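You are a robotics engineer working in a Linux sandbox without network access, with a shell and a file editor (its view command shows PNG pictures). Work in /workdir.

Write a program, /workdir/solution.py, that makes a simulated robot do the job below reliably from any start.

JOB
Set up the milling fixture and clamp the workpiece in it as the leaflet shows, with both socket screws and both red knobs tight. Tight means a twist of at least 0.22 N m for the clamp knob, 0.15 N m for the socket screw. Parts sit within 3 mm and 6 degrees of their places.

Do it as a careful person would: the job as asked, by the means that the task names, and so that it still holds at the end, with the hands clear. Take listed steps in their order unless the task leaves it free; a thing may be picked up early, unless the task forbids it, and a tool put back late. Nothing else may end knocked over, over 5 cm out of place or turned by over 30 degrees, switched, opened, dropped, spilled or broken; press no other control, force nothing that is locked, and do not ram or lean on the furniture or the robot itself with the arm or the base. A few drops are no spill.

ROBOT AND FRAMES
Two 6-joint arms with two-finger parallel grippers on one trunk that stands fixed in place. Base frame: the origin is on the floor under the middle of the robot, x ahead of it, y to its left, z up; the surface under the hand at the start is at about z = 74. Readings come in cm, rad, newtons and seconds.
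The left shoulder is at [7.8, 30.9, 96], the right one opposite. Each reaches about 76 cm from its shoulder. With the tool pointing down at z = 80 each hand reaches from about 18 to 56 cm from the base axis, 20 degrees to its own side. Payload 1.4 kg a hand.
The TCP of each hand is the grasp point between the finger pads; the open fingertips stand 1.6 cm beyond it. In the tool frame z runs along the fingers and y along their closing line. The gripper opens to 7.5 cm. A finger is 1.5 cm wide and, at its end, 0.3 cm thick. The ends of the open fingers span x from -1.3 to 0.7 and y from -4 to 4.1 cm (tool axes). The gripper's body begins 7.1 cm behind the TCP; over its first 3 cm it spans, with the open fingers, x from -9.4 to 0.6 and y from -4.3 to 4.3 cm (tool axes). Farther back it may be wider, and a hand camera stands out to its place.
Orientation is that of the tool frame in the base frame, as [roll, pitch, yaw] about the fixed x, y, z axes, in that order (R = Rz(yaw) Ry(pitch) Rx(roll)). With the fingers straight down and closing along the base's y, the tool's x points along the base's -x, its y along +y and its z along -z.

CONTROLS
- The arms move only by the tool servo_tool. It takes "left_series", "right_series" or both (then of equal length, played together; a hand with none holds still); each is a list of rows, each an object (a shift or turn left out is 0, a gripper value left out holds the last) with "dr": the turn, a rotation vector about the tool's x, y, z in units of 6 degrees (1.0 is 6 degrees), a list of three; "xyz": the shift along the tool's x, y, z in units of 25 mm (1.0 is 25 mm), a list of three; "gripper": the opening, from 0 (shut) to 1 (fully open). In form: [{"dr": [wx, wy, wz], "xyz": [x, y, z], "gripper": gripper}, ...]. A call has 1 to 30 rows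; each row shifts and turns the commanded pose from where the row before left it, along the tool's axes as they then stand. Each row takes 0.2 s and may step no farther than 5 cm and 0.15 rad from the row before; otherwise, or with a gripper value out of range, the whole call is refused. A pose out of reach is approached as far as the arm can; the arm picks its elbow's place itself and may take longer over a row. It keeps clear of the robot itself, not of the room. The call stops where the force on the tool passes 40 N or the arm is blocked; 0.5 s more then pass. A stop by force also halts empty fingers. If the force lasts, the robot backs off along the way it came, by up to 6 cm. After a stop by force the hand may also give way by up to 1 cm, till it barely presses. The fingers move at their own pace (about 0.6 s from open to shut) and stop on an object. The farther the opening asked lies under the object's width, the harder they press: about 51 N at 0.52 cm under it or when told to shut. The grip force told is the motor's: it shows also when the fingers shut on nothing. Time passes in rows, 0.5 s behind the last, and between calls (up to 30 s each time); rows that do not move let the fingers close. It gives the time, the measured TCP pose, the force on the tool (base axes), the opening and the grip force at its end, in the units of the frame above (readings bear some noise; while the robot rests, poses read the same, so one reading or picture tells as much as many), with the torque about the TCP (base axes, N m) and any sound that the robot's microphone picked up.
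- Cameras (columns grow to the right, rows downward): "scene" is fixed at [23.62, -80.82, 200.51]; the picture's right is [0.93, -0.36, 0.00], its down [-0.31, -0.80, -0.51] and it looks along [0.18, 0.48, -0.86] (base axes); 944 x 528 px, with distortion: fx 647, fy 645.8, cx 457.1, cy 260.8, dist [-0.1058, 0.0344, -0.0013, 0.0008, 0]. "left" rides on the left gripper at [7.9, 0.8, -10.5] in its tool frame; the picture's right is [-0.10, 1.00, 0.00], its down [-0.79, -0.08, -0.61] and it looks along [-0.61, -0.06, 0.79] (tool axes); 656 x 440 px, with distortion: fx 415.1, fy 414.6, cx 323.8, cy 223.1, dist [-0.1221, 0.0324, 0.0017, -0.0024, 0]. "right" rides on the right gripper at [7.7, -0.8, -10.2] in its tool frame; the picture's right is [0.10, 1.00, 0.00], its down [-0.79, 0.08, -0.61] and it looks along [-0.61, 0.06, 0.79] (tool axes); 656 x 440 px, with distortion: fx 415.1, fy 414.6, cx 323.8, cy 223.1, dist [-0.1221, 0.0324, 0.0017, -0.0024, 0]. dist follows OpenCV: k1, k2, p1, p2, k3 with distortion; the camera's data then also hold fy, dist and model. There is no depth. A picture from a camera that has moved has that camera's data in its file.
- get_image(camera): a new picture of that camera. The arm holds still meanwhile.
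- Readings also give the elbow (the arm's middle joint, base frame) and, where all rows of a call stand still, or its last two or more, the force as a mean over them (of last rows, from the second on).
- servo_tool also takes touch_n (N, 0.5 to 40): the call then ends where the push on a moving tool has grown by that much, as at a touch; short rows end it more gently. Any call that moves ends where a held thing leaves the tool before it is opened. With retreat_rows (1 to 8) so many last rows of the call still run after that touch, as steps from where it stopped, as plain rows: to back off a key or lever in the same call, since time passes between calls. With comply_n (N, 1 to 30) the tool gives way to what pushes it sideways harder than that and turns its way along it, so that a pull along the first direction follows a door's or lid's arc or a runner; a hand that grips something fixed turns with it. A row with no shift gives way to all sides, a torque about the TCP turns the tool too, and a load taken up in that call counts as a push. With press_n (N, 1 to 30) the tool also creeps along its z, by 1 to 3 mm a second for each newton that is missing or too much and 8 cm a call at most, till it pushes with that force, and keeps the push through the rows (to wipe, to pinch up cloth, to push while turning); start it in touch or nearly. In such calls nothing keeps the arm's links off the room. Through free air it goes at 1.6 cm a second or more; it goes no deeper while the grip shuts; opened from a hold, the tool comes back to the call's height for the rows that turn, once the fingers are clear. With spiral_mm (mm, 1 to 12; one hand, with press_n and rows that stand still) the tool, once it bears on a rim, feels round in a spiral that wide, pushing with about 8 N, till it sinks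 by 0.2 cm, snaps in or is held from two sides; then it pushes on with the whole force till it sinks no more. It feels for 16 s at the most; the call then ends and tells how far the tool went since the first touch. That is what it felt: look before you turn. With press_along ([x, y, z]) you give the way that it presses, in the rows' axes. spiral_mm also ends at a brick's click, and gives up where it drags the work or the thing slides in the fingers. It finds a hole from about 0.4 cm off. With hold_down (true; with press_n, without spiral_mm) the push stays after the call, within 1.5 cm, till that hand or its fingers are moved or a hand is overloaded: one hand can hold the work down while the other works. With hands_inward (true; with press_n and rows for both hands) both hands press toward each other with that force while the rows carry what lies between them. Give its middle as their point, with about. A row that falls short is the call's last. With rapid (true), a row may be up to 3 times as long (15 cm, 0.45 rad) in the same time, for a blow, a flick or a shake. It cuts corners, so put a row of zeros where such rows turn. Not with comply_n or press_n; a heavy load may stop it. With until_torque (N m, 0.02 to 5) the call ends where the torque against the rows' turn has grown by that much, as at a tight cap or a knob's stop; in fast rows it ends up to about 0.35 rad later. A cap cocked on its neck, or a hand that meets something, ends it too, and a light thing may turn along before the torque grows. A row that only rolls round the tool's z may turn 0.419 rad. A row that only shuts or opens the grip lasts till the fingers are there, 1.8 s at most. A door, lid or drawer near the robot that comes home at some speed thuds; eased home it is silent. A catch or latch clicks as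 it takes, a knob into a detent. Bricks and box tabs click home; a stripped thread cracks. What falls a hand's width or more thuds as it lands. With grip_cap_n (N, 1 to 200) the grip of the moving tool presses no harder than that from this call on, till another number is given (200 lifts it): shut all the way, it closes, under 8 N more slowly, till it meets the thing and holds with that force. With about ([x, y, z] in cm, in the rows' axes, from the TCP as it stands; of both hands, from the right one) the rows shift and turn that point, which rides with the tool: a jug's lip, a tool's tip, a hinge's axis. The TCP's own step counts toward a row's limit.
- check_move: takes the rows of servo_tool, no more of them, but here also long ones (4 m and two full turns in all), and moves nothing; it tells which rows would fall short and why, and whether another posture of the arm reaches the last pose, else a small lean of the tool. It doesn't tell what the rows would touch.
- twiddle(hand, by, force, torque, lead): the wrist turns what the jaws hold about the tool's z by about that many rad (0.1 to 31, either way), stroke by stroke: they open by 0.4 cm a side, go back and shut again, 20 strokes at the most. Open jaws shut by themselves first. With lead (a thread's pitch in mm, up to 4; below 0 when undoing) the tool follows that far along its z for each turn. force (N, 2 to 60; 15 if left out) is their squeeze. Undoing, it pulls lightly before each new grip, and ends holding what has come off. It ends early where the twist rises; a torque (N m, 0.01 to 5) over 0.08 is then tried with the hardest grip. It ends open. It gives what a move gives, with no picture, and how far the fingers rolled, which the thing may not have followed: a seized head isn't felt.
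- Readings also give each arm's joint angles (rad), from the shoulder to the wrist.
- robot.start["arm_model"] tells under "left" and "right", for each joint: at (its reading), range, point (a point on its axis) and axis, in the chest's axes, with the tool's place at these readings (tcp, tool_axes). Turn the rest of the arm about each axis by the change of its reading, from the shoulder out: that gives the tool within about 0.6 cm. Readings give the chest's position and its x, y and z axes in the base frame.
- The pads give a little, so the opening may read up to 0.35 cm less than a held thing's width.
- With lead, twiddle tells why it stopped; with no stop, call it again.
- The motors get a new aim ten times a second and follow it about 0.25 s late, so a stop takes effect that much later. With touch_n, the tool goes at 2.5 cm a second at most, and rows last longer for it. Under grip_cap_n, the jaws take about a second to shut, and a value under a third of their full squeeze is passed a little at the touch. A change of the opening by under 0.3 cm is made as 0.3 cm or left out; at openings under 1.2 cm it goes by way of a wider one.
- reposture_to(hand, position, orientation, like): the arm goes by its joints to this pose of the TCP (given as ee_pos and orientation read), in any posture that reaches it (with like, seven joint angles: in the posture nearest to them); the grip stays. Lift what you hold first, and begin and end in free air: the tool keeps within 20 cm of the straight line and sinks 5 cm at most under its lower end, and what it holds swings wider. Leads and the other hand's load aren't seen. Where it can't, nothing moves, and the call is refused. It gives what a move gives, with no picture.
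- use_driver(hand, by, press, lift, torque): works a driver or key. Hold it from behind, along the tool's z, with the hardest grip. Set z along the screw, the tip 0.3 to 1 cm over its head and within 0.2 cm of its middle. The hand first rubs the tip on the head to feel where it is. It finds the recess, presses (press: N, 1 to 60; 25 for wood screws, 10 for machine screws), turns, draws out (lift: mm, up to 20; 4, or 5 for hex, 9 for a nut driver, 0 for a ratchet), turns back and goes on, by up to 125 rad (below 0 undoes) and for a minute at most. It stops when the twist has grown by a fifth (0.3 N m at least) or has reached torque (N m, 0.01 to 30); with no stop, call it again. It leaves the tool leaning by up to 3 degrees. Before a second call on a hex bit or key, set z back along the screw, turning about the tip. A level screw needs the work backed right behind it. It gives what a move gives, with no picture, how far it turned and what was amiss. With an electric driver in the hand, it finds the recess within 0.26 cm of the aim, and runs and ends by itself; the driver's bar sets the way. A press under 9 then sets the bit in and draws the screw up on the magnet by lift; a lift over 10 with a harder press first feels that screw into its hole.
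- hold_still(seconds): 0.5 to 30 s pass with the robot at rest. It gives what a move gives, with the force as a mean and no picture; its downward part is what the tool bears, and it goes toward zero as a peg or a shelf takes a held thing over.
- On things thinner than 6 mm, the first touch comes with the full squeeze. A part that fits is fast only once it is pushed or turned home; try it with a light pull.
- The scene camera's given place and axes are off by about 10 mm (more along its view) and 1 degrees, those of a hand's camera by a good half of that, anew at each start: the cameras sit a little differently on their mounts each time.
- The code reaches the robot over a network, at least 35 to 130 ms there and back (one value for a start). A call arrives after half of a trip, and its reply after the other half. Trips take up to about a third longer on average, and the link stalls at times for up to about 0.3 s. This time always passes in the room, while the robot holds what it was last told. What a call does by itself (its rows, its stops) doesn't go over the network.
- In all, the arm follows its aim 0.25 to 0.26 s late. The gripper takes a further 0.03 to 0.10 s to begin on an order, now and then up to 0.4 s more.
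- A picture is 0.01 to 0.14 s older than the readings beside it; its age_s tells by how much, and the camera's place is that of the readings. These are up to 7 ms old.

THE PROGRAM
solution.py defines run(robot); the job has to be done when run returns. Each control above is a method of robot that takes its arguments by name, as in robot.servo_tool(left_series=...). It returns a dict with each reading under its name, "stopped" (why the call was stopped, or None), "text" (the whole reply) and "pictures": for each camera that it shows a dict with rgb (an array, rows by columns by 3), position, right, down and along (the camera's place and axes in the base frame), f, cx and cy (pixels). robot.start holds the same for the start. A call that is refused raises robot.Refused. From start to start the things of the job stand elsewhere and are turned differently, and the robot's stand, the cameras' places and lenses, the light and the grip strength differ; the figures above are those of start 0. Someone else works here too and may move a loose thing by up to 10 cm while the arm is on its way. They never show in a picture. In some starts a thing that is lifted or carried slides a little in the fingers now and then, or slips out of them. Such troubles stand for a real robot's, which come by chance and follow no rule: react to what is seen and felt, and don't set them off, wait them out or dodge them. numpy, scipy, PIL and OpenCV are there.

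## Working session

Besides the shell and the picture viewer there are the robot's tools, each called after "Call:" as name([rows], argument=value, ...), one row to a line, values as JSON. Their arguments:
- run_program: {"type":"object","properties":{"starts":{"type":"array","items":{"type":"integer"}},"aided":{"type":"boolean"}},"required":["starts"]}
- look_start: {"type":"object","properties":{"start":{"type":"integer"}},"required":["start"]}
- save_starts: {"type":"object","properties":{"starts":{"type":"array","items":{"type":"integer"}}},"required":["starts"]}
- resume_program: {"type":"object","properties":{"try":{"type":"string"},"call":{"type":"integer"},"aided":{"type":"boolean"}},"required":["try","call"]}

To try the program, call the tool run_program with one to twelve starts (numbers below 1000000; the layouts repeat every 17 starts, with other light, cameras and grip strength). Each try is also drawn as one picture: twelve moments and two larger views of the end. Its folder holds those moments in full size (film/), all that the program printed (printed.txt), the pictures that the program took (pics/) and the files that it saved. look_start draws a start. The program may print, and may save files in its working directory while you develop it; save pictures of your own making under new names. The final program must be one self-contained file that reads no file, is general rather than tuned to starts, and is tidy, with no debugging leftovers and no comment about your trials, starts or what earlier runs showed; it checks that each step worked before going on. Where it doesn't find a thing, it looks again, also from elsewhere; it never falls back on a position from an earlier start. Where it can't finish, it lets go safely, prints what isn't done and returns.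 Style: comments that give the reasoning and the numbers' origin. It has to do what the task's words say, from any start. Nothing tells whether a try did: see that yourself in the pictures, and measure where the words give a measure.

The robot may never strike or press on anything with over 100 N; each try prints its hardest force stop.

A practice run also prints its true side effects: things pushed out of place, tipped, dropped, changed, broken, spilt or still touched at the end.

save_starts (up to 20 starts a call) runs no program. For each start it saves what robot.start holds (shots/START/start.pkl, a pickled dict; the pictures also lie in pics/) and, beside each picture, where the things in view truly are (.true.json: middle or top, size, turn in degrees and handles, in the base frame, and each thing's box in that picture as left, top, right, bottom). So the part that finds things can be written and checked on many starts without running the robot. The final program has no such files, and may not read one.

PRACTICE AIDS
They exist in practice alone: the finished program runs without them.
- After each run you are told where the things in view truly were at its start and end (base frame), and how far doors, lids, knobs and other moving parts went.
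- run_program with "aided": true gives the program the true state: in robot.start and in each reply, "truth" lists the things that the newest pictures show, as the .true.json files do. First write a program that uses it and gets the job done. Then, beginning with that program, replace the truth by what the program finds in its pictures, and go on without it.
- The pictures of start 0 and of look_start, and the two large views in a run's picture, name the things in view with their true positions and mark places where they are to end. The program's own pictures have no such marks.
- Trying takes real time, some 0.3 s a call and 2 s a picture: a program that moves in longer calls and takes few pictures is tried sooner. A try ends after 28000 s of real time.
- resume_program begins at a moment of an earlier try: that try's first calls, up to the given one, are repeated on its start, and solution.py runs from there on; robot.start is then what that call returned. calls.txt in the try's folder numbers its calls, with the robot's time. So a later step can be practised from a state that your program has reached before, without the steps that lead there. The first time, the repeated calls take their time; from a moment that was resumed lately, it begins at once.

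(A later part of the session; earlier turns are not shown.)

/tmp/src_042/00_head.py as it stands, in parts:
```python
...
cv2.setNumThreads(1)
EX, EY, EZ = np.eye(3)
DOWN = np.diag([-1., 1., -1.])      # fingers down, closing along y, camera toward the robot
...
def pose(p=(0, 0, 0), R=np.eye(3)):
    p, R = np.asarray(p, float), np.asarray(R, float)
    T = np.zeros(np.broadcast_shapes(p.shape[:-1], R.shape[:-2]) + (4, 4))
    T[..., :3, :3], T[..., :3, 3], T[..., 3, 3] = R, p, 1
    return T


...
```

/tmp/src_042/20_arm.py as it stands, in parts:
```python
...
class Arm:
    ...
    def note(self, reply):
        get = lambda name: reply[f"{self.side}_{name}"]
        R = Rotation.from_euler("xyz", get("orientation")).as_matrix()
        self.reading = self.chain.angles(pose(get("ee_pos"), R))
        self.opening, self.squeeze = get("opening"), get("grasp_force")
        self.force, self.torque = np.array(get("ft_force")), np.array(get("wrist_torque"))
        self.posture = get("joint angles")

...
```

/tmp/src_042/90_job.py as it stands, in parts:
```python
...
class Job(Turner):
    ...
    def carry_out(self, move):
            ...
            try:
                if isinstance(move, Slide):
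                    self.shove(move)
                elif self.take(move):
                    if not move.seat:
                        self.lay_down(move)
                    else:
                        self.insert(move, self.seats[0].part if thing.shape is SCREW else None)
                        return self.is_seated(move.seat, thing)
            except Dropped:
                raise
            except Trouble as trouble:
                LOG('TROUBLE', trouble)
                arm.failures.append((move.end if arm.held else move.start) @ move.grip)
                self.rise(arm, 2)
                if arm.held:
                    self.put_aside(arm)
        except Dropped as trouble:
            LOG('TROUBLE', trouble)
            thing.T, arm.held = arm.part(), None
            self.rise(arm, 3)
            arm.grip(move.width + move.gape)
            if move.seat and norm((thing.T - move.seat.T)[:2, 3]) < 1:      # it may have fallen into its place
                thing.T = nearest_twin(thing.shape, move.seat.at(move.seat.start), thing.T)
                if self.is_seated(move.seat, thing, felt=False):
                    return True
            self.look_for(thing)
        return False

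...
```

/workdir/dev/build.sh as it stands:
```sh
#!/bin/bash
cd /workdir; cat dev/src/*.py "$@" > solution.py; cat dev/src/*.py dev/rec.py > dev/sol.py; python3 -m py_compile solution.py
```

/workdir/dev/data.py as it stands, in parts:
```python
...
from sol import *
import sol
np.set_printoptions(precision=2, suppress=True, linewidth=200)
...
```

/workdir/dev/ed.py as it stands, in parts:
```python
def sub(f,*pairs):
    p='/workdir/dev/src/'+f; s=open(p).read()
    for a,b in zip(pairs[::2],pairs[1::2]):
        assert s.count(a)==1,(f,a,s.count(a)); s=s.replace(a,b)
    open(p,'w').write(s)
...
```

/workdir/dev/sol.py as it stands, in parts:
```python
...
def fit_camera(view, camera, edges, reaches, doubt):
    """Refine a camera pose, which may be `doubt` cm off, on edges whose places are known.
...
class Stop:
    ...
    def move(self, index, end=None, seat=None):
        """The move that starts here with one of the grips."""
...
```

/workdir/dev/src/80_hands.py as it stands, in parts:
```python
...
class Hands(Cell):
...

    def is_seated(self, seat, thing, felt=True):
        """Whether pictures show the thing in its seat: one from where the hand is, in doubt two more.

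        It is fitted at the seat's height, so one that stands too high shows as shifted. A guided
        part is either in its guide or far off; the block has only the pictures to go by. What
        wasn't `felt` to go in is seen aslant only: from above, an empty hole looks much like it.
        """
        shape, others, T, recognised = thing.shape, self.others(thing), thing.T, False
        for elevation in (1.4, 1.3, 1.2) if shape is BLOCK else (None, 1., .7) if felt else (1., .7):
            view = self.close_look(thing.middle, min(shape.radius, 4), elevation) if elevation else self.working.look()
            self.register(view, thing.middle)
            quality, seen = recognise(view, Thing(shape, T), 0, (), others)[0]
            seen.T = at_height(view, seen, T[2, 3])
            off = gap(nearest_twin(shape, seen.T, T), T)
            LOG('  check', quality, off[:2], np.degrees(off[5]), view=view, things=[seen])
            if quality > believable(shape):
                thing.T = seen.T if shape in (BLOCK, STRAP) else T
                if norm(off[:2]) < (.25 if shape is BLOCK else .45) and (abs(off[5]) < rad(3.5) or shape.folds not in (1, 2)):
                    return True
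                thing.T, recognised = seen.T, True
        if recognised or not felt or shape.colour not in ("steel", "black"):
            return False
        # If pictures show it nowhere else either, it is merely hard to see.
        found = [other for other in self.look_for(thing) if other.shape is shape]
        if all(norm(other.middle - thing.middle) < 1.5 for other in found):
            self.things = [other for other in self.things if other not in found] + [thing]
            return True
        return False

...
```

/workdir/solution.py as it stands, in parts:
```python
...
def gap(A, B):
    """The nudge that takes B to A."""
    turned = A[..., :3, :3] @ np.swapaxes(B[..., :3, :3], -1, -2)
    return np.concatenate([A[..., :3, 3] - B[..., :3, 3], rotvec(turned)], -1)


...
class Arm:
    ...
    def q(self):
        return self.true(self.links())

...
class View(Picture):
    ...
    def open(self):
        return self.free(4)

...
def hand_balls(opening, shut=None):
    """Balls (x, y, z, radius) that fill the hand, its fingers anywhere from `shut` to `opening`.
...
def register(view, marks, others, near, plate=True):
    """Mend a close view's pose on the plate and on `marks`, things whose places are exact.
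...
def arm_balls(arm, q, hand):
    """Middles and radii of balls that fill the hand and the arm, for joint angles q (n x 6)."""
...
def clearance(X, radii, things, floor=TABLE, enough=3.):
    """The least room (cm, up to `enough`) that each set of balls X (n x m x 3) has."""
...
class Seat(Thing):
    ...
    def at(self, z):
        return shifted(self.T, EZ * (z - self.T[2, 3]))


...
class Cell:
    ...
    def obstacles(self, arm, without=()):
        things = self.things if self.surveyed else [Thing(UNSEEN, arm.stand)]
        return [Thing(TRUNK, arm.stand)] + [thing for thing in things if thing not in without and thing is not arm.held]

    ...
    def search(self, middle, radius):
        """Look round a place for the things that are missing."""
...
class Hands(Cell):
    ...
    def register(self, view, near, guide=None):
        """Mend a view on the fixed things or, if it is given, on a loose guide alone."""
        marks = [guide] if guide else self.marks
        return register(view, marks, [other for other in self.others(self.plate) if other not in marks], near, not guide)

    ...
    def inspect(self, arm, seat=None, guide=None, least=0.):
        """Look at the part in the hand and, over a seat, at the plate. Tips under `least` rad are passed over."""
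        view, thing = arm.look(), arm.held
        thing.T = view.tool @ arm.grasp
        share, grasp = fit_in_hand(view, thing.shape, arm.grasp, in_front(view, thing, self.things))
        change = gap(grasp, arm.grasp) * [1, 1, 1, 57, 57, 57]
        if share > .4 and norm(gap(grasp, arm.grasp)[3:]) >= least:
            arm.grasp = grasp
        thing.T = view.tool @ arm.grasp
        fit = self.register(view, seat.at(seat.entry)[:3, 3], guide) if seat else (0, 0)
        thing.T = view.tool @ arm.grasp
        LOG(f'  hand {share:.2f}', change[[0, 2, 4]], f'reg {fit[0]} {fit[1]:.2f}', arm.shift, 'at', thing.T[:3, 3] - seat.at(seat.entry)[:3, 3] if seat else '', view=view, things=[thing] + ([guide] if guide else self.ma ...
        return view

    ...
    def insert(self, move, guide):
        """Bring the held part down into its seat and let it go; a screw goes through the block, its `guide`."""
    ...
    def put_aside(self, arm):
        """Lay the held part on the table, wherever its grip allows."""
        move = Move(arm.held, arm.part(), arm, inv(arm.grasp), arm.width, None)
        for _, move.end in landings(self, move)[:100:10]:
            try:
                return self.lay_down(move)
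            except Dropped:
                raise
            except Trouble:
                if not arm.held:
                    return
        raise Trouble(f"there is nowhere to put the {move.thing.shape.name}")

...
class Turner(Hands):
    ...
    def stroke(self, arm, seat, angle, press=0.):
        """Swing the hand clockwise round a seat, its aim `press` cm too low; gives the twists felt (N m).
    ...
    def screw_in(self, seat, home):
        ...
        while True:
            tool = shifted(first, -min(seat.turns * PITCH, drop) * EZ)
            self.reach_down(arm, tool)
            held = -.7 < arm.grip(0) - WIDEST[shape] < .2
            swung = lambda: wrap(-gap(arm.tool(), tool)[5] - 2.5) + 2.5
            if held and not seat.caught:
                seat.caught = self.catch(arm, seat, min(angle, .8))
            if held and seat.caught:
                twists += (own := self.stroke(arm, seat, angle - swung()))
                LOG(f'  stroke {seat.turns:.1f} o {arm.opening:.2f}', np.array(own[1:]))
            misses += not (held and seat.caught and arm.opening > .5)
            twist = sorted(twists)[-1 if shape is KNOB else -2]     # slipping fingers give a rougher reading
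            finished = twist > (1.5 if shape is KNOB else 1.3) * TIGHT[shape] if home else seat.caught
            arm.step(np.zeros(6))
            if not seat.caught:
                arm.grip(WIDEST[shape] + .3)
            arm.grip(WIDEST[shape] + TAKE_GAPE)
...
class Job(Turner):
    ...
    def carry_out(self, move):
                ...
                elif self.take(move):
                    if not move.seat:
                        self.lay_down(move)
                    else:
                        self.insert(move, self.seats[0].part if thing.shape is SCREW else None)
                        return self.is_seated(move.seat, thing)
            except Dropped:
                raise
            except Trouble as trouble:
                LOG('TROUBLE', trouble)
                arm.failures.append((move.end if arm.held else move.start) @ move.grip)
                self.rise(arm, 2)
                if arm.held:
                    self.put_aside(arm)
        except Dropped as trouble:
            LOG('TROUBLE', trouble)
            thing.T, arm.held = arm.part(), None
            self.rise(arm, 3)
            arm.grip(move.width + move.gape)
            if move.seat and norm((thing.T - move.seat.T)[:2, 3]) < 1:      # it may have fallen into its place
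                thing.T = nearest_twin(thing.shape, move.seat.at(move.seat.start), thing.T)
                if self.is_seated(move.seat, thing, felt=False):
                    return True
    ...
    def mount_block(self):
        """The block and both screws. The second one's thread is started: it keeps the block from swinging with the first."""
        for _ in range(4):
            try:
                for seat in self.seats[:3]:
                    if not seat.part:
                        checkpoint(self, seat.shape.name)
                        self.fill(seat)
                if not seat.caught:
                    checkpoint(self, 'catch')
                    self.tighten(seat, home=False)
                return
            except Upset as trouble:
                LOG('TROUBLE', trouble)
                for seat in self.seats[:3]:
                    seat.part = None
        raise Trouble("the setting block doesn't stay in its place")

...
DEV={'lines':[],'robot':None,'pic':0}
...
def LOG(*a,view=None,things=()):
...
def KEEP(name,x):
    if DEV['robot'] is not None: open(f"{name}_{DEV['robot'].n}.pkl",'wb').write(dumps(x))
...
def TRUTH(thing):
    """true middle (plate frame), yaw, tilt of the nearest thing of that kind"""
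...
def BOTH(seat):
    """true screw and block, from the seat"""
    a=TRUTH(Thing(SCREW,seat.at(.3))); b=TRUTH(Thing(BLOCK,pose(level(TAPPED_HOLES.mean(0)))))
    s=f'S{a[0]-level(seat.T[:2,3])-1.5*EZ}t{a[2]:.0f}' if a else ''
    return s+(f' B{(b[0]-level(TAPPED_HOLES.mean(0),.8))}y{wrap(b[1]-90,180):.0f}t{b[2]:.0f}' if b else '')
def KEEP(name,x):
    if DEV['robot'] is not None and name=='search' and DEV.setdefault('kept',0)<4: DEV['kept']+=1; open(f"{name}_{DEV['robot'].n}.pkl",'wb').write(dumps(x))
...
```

```bash
cd /workdir && cat dev/src/55_fit.py
```

```text
# --------------------------------------------------------------------------- fitting a shape to pictures

def shown_edges(picture, thing, others=()):
    """The thing's edges that a picture should show: points, pixels, normals and lengths (px)."""
    camera = picture.camera
    edges = thing.shape.outline(apply(inv(thing.T), [camera[:3, 3]])[0])
    X, seen = apply(thing.T, edges[:, :3]), inv(camera) @ thing.T
    at = picture.pixels(apply(seen, edges[:, :3]))
    step = picture.pixels(apply(seen, edges[:, :3] + edges[:, 3:6])) - at
    shown = sample(picture.open, at, cv2.INTER_NEAREST) > 0
    for other in others:
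        shown &= ~other.hides(camera[:3, 3], X)
    return X[shown], at[shown], unit(step[shown])[:, ::-1] * [-1, 1], norm(step[shown])


def in_front(picture, thing, others):
    """Those of the other things that may hide some of a thing."""
    sight = np.linspace(thing.middle, picture.camera[:3, 3], 25)
    return [other for other in others if other is not thing and other.distance(sight).min() < thing.shape.radius + .5]


def hidden(picture, z, things):
    """The pixels at which one of the things stands before the height z."""
    mask = picture.covered(things) > 0
    X = picture.on_level(np.argwhere(mask)[:, ::-1], z)
    mask[mask] = np.any([thing.hides(picture.camera[:3, 3], X) for thing in things], 0)
    return mask


def edge_field(image, table):
    """Two layers: the edges' doubled direction, at full length where they are clear."""
    dx, dy = (cv2.Sobel(image, cv2.CV_32F, *order, scale=1 / 8) for order in ((1, 0), (0, 1)))
    xx, yy, xy = (dx * dx).sum(2), (dy * dy).sum(2), (dx * dy).sum(2)
    return (np.dstack([xx - yy, 2 * xy]) / (xx + yy + (.045 * table.mean()) ** 2)[..., None]).astype(np.float32)


def doubled(normals):
    return np.stack([normals[..., 0] ** 2 - normals[..., 1] ** 2, 2 * normals[..., 0] * normals[..., 1]], -1)


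def features(patch, colour):
    """Three layers: the edge field and the colour's mask."""
    table = patch.view.arm.table
    inner = cv2.erode(patch.open.view(np.uint8), np.ones((3, 3), np.uint8))
    # Shadows pass for black too, so that colour counts the more the darker it is.
    worth = np.clip(1.6 - 3.5 * (patch.image / table).mean(2), 0, 1) if colour == "black" else 1.
    layers = np.dstack([edge_field(cv2.GaussianBlur(patch.image, (0, 0), .7), table),
                        np.where(coloured(patch.image, table, colour), worth, -1)])
    return (layers * inner[..., None]).astype(np.float32)


def likeness(patch, layers, thing, reach, others, clear):
    """How well the picture fits the thing (1 at best), for each shift of up to `reach` pixels."""
    _, at, normals, length = shown_edges(patch, thing, others)
    template = np.zeros_like(layers)
    column, row = np.round(at).astype(int).T
    np.add.at(template[..., :2], (row, column), doubled(normals) * length[:, None] * .5 / (length.sum() + 10))
    seen = inv(patch.camera) @ thing.T
    own = patch.paint([apply(seen, piece.points) for piece in thing.shape.pieces if piece.colour == thing.shape.colour])
    whole = patch.covered([thing])
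    around = cv2.dilate(own, np.ones((7, 7), np.uint8)) > cv2.dilate(own, np.ones((3, 3), np.uint8))
    inside = own > patch.paint([apply(seen, [x, y, thing.shape.height] + r * circle(12)) for x, y, r in thing.shape.holes])
    for mask, sign in ((inside & clear, 1), (around & clear & (whole == 0), -1)):
        template[..., 2] += mask * (sign * .25 / (mask.sum() + 5))
    return cv2.matchTemplate(layers, np.ascontiguousarray(template[reach:-reach, reach:-reach]), cv2.TM_CCORR)


def best_match(views, shape, poses, reach, others=(), plane=np.eye(3), slop=.25):
    """Which of the poses, shifted by up to `reach` cm in a plane, fits the views best.

    The poses lie near one another. The views may disagree by `slop` cm. Gives the score and the thing.
    """
    step = shape.radius / 16
    things = [Thing(shape, T) for T in poses]
    frame = pose(np.mean([thing.middle for thing in things], 0), plane)
    pixels, spread = int(reach / step) + 1, np.ones((2 * int(slop / step + .5) + 1,) * 2, np.uint8)
    scores = 0
    for view in views:
        steepness = max(unit(view.camera[:3, 3] - frame[:3, 3]) @ plane[:, 2], .5)
        patch = Patch(view, frame, reach + 1.3 * shape.radius / steepness, step)
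        layers, hiding = features(patch, shape.colour), in_front(view, things[0], others)
        clear = ~hidden(patch, apply(poses[0], shape.points)[:, 2].max() - .4, hiding)
        maps = [likeness(patch, layers, thing, pixels, hiding, clear) for thing in things]
        scores = scores + np.array([.9 * cv2.dilate(m, spread) + .1 * cv2.GaussianBlur(m, (0, 0), 2) for m in maps])
    which, row, column = np.unravel_index(scores.argmax(), scores.shape)
    return scores.max() / len(views), Thing(shape, shifted(poses[which], plane @ [column - pixels, pixels - row, 0] * step))


def facing(view, place):
    """Axes whose z points from a place to the camera."""
    z = unit(view.camera[:3, 3] - place)
    x = unit(np.cross(z, view.camera[:3, 1]))
    return np.c_[x, np.cross(z, x), z]


def fit_edges(picture, thing, freedom, reaches, others=()):
    """Move a thing until its edges lie on those in a picture.

    The columns of `freedom` (6 x n) are the nudges about its middle that it is likely to need.
    Gives the share of its edges that agree.
    """
    start, pivot, amounts = thing.T, thing.middle, np.zeros(freedom.shape[1])
    camera = picture.camera
    for reach in reaches:
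        X, at, normals, length = shown_edges(picture, thing, others)
        if len(X) < 8:
            return 0
        offset, height = find_edges(picture.image, at, normals, np.zeros((len(X), 3)), reach)
        weight = np.minimum(length / 6, 1) * np.clip(height / 10 - .4, 0, 1) / (1 + (offset * 2 / reach) ** 2) ** 2 * 9 / reach ** 2
        J = edge_rows(picture, camera, X, normals, thing.middle) @ freedom
        amounts = amounts + np.linalg.solve(J.T * weight @ J + np.eye(len(amounts)), J.T @ (weight * offset) - amounts)
        nudge = freedom @ amounts
        thing.T = shifted(about(pivot, rot(nudge[3:])) @ start, nudge[:3])
    return length @ ((abs(offset) < .9) & (height > 7)) / length.sum()


def refine(view, thing, freedom, others=()):
    """Fit a thing that `best_match` has placed; gives the share of its edges that agree."""
    coarse = max(thing.shape.radius / 8 * view.focal[0] / norm(view.camera[:3, 3] - thing.middle), 5)
    return fit_edges(view, thing, freedom, np.r_[np.geomspace(coarse, 2, 10).round(), 2, 2], in_front(view, thing, others))


def register(view, marks, others, near, plate=True):
    """Mend a close view's pose on the plate and on `marks`, things whose places are exact.

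    Edges count the more the closer they are to the point `near`. Each view starts from the
    calibration alone, or errors along the line of sight would add up.
    """
    former, view.mend = view.mend, np.eye(4)
    camera = view.camera
    eye = camera[:3, 3]
    edges = [(PLATE_EDGES, None)] * plate
    for mark in marks:
        own = mark.shape.outline(apply(inv(mark.T), [eye])[0])
        edges.append((np.c_[apply(mark.T, own[:, :3]), unit(own[:, 3:6]) @ mark.T[:3, :3].T, 0 * own[:, :3]], mark))
    edges = np.vstack([own[~np.any([other.hides(eye, own[:, :3] + slack) for other in (*marks, *others)
                                    if other is not mark for slack in .12 * circle(4)], axis=0)] for own, mark in edges])
    edges = edges[view.shows(edges[:, :3]) & (edges[:, 2] > -.05)]
    # First the shift across the line of sight is searched for, as the calibration may be 5 mm off here.
    X, steps = apply(inv(camera), edges[:, :3]), np.arange(-.6, .61, .04)
    normals = unit(view.project(edges[:, :3] + .01 * edges[:, 3:6]) - view.pixels(X))[:, ::-1] * [-1, 1]
    shifts = corners(steps, steps, [0]) @ (camera[:3, :3].T @ facing(view, near)).T
    field = cv2.GaussianBlur(edge_field(view.image, view.arm.table) * view.open[..., None], (0, 0), 1)
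    weight = 1 / (1 + (norm(edges[:, :3] - near) / 8) ** 2)
    score = (sample(field, view.pixels(X - shifts[:, None])) * doubled(normals)).sum(2) @ weight
    shift = shifts[(score * (1 - .3 * norm(shifts) ** 2)).argmax()]
    camera, information, good, share = fit_camera(view, camera @ pose(shift), edges, (4, 4, 3, 3, 2, 2), .12)
    view.mend = camera @ inv(view.camera) if good > 25 and share > .3 else former
    view.arm.shift = near - apply(inv(view.mend), [near])[0]
    return good, share


def wrong_end(view, thing, others):
    """Whether a button or a post is fitted end for end. Bare steel shows poorly against the table, but well on the collar.

    The middle of the collar's face differs from its rim by over 0.9 in log colour where the shank is, else by under 0.6.
    """
    eye = apply(inv(thing.T), [view.camera[:3, 3]])[0]
    z, ring, colours = 1.2 if eye[2] < 1.2 else thing.shape.height, circle(16), []
    for points in (.25 * ring, .64 * ring[ring @ eye >= 0]):
        X = apply(thing.T, points + z * EZ)
        shown = view.shows(X) & ~np.any([other.hides(view.camera[:3, 3], X) for other in others], 0)
        if shown.mean() < .5 or abs(unit(eye - z * EZ)[2]) < .3:
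            return False
        colours.append(np.median(sample(view.image, view.project(X[shown])), 0) + .1 * view.arm.table)
    contrast = norm(np.log(colours[0] / colours[1]))
    return contrast < .4 if eye[2] < 1.2 else contrast > .75


ON_TABLE = np.diag([.6, .6, .15, .02, .02, .12])        # how far a resting thing's fit may yet move


def recognise(view, thing, reach, heights, others):
    """The best fits of a thing: about as it is thought to lie, and in each way that it can lie within `reach` cm.

    Gives (quality, thing) pairs, best first; the quality is the mean of the match and of the
    share of edges that agree.
    """
    shape, plane, fits = thing.shape, facing(view, thing.middle), []
    lifts = [z - apply(thing.T, shape.points)[:, 2].min() for z in heights]
    searches = [([shifted(thing.T, EZ * next((lift for lift in lifts if abs(lift) < .5), 0))], .5)]
    searches += [([shape.resting(R, level(thing.middle[:2], z)) for R in shape.attitudes(rests=[rest])], reach)
                 for rest, z in itertools.product(shape.rests, heights)]
    for poses, reach in searches:
        score, seen = best_match([view], shape, poses, reach, others, plane, 0)
        # It was shifted across the line of sight; along that line it gets back to its height.
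        sight = seen.middle - view.camera[:3, 3]
        seen.T = shifted(seen.T, sight * np.clip((poses[0][2, 3] - seen.T[2, 3]) / min(sight[2], -1), -.3, .3))
        if score > .2:
            turns = rad([-10, -5, 0, 5, 10] if shape.folds or abs(seen.T[2, 2]) < .9 else [0])
            score, seen = best_match([view], shape, [about(seen.middle, R) @ seen.T for R in turn(2, turns)], .3, others, plane, 0)
            score += refine(view, seen, ON_TABLE, others)
            sight, rise = seen.middle - view.camera[:3, 3], seen.T[2, 3] - poses[0][2, 3]
            seen.T = shifted(seen.T, sight * (np.clip(rise, -.25, .25) - rise) / min(sight[2], -5))
        # Most things stand. A screw seen from above looks much the same at any height, but nothing is inside another thing.
        buried = any((other.distance(apply(seen.T, shape.skin)) < -.4).mean() > .3 for other in others if fits)
        stays = not fits and thing.middle[2] > 0
        if shape in (BUTTON, POST):
            flips = wrong_end(view, seen, in_front(view, seen, others))
        else:       # straight from above, a glaring face may pass for the other end
            flips = plane[2, 2] > .93 and seen.T[2, 2] * thing.T[2, 2] < -.9
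        fits.append((score / 2 - .04 * (shape is not SCREW and seen.T[2, 2] < .9) - .3 * (buried or flips) + .06 * stays, seen))
    return sorted(fits, key=lambda fit: -fit[0])


def fit_in_hand(view, shape, grasp, others=()):
    """Where a part sits between the fingers; the pads leave it only their own plane to move in.

    Gives the share of its edges that agree, and its pose in the tool frame.
    """
    tool = view.tool
    whole, shown = (shown_edges(view, Thing(shape, tool @ grasp), things)[3].sum() for things in ((), others))
    if shown < max(.4 * whole, 115):        # a few edges fit anywhere; a screw seen end on has about 75 px
        return 0, grasp
    x, y, z = tool[:3, :3].T
    pivot = tool[:3, 3] + z
    across = np.cross(y, unit(pivot - view.camera[:3, 3]))
    field = cv2.GaussianBlur(edge_field(view.image, view.arm.table) * view.open[..., None], (0, 0), 1)
    freedom = np.zeros((6, 5))
    freedom[:3, :3], freedom[3:, 3], freedom[3:, 4] = np.c_[.15 * x, .03 * y, .15 * z], .05 * y, .005 * z
    steps, fits = np.arange(-.8, .81, .04), []
    for angle in rad(np.arange(-30, 31, 5)):
        thing = Thing(shape, about(pivot, rot(y * angle)) @ tool @ grasp)
        X, _, normals, length = shown_edges(view, thing, others)
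        found = (sample(field, view.project(X + steps[:, None, None] * across)) * doubled(normals)).sum(2)
        score = found @ length / (length.sum() + 10) * (1 - .4 * abs(steps))
        thing.T = shifted(thing.T, steps[score.argmax()] * across)
        fits.append((score.max() * (1 - .5 * abs(angle)), angle, thing))
    rated = []
    for _, angle, thing in sorted(fits, key=lambda fit: -fit[0] - (abs(fit[1]) < .01))[:4]:
        share = fit_edges(view, thing, freedom, (5, 4, 4, 3, 3, 2, 2, 2), others)
        change = gap(thing.T, tool @ grasp)
        # Parts seldom tip in the fingers.
        doubt = .15 * (norm(change[3:]) > .07) + .3 * norm(change[3:]) + .05 * norm(change[:3])
        rated.append((share - doubt, share, inv(tool) @ thing.T))
    return max(rated, key=lambda fit: fit[0])[1:]
```

```bash
cd /workdir && cat > dev/final.py <<'E'
"""Builds the stripped program from dev/src."""
import glob, re, ast, sys, builtins
s=''.join(open(f).read() for f in sorted(glob.glob('dev/src/*.py')))
s=re.sub(r'(?m)^ *(if guide: )?(LOG\(|KEEP\(|DEV\[|checkpoint\().*\n','',s)
for a,b in [("except Dropped as trouble:","except Dropped:"),("except Upset as trouble:","except Upset:"),("except Trouble as trouble:","except Trouble:"),
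            ("        change = gap(grasp, arm.grasp) * [1, 1, 1, 57, 57, 57]\n",""),
            ("""        fit = self.register(view, seat.at(seat.entry)[:3, 3], guide) if seat else (0, 0)
        thing.T = view.tool @ arm.grasp
""","""        if seat:
            self.register(view, seat.at(seat.entry)[:3, 3], guide)
            thing.T = view.tool @ arm.grasp
"""),
            ("(own := self.stroke(arm, seat, angle - swung()))","self.stroke(arm, seat, angle - swung())")]:
    assert a in s,a
    s=s.replace(a,b)
s=re.sub(r'\n+# -{20,}',lambda m:'\n\n\n'+m.group(0).lstrip('\n'),s).rstrip()+'\n'
out=sys.argv[1] if len(sys.argv)>1 else 'solution.py'
open(out,'w').write(s)
tree=ast.parse(s)
for w in 'LOG KEEP DEV checkpoint TRUTH BOTH traceback truth pickle open('.split():
    for i,l in enumerate(s.split('\n')):
        if re.search(r'(?<![\w.])'+re.escape(w),l): print('LEFT',i+1,l.strip())
loads={n.id for n in ast.walk(tree) if isinstance(n,ast.Name) and isinstance(n.ctx,ast.Load)}|{n.attr for n in ast.walk(tree) if isinstance(n,ast.Attribute) and isinstance(n.ctx,ast.Load)}
for n in ast.walk(tree):
    if isinstance(n,(ast.FunctionDef,ast.ClassDef)) and n.name not in loads and not n.name.startswith('__') and n.name!='run': print('unused def',n.name)
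    if isinstance(n,ast.Attribute) and isinstance(n.ctx,ast.Store) and n.attr not in loads: print('unused attr',n.attr)
    if isinstance(n,ast.FunctionDef):
        own={m.id for m in ast.walk(n) if isinstance(m,ast.Name) and isinstance(m.ctx,ast.Load)}
        for m in ast.walk(n):
            if isinstance(m,ast.Name) and isinstance(m.ctx,ast.Store) and m.id not in own and m.id!='_': print('unused local',n.name,m.id)
        for a in n.args.args:
            if a.arg not in own and a.arg!='self': print('unused arg',n.name,a.arg)
for n in tree.body:
    if isinstance(n,ast.Assign):
        for m in ast.walk(n):
            if isinstance(m,ast.Name) and isinstance(m.ctx,ast.Store) and m.id not in loads: print('unused global',m.id)
stores={n.id for n in ast.walk(tree) if isinstance(n,ast.Name) and not isinstance(n.ctx,ast.Load)}|{n.name for n in ast.walk(tree) if isinstance(n,(ast.FunctionDef,ast.ClassDef,ast.ExceptHandler))}|{n.arg for n in ast.walk(tree) if isinstance(n,ast.arg)}|{(a.asname or a.name) for n in ast.walk(tree) if isinstance(n,(ast.Import,ast.ImportFrom)) for a in n.names}
print('undefined',{n.id for n in ast.walk(tree) if isinstance(n,ast.Name)}-stores-set(dir(builtins)))
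print(len(s.split('\n')),'lines; over 130:',sum(len(l)>130 for l in s.split('\n')),'longest',max(map(len,s.split('\n'))))
E
python3 dev/final.py /tmp/final.py
cat > /tmp/t.py <<'E'
import sys; sys.path.insert(0,'dev')
from data import *
import glob,re
for run in ['042_start67','042_start64']:
    for f in sorted(glob.glob(f'runs/{run}/ck_*.pkl'),key=lambda f:int(re.findall(r'ck_(\d+)',f)[0])):
        c=loads(open(f,'rb').read())
        print(' '.join('%.1f'%clearance(*arm_balls(arm, arm.q[None], hand_balls(7.5,min(arm.opening,7.5))), c.obstacles(arm))[0] for arm in c.arms),end=' | ')
    print()
E
python3 /tmp/t.py
```

```text
LEFT 548 def open(self):
unused local register information
unused arg is_seated seat
unused attr squeeze
unused global EX
unused global EY
undefined set()
2772 lines; over 130: 11 longest 146
3.0 3.0 | 3.0 3.0 | 3.0 3.0 | 3.0 3.0 | 3.0 3.0 | 3.0 2.9 | 3.0 3.0 | 3.0 2.9 | 3.0 3.0 | 3.0 1.5 | -0.2 3.0 | 3.0 -0.4 | 3.0 -0.4 | 3.0 1.4 | 3.0 1.3 | 3.0 -0.3 | 3.0 1.9 | 3.0 2.6 | 3.0 3.0 | 3.0 2.7 | 3.0 2.6 | 1.5 3.0 | 3.0 2.1 | 1.4 3.0 | 1.7 3.0 | 
3.0 3.0 | 2.7 3.0 | 3.0 3.0 | 3.0 3.0 | 3.0 3.0 | 3.0 3.0 | 1.7 3.0 | 3.0 2.9 | 2.9 3.0 | 3.0 1.7 | 3.0 1.7 | 3.0 -0.5 | -0.4 3.0 | 3.0 1.2 | 3.0 1.2 | 1.3 3.0 | 3.0 2.5 | 3.0 3.0 | 3.0 3.0 | 2.8 3.0 | 2.5 3.0 | 1.1 3.0 | 1.6 3.0 | 1.1 3.0 | 1.7 3.0 | 
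```

```bash
cd /workdir && python3 - <<'E'
import sys; sys.path.insert(0,'dev')
from ed import *
sub('00_head.py','EX, EY, EZ = np.eye(3)','EZ = np.array([0., 0, 1])')
sub('55_fit.py','camera, information, good, share = fit_camera(view, camera @ pose(shift)','camera, _, good, share = fit_camera(view, camera @ pose(shift)')
sub('20_arm.py','self.opening, self.squeeze = get("opening"), get("grasp_force")','self.opening = get("opening")')
sub('80_hands.py','def is_seated(self, seat, thing, felt=True)','def is_seated(self, thing, felt=True)')
sub('90_job.py','self.is_seated(move.seat, thing)','self.is_seated(thing)')
sub('90_job.py','self.is_seated(move.seat, thing, felt=False)','self.is_seated(thing, felt=False)')
E
grep -n "EX\b\|EY\b" dev/src/* dev/rec.py; sed -i 's/^import sol$/import sol\nEX,EY=np.eye(3)[:2]/' dev/data.py; python3 dev/final.py /tmp/final.py; dev/build.sh dev/rec.py dev/e13.py; df -h /workdir | tail -1; du -sh runs
```

```text
dev/src/40_shapes.py:227:KEY = Shape("hex key", [turned("steel", (.35, 0), (.35, 8.2)), block("yellow", (-3.6, 3.6), (-.9, .9), (8.2, 10))], folds=2)
dev/src/60_find.py:4:EXPECTED = {PLUG_BLOCK: 1, KEY_BLOCK: 1, KEY: 1, KNOB: 2, POST: 2, BLOCK: 1, PIN: 2, WASHER: 2,
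dev/src/60_find.py:101:            for z in [TABLE + .5] if shape is KEY else support(place, known) if shape.radius < 6 else [TABLE]:
dev/src/60_find.py:122:        heights = (TABLE + .6, TABLE + 1.9, TABLE + 3) + (TABLE + 9.6,) * (KEY in shapes)
dev/src/60_find.py:125:                fits = identify(views, [shape for shape in shapes if (shape is KEY) == (place[2] > 5)], place, area, known)
LEFT 548 def open(self):
undefined set()
2772 lines; over 130: 11 longest 146
/dev/vda        252G   18G   65G  22% /
16G	runs
```

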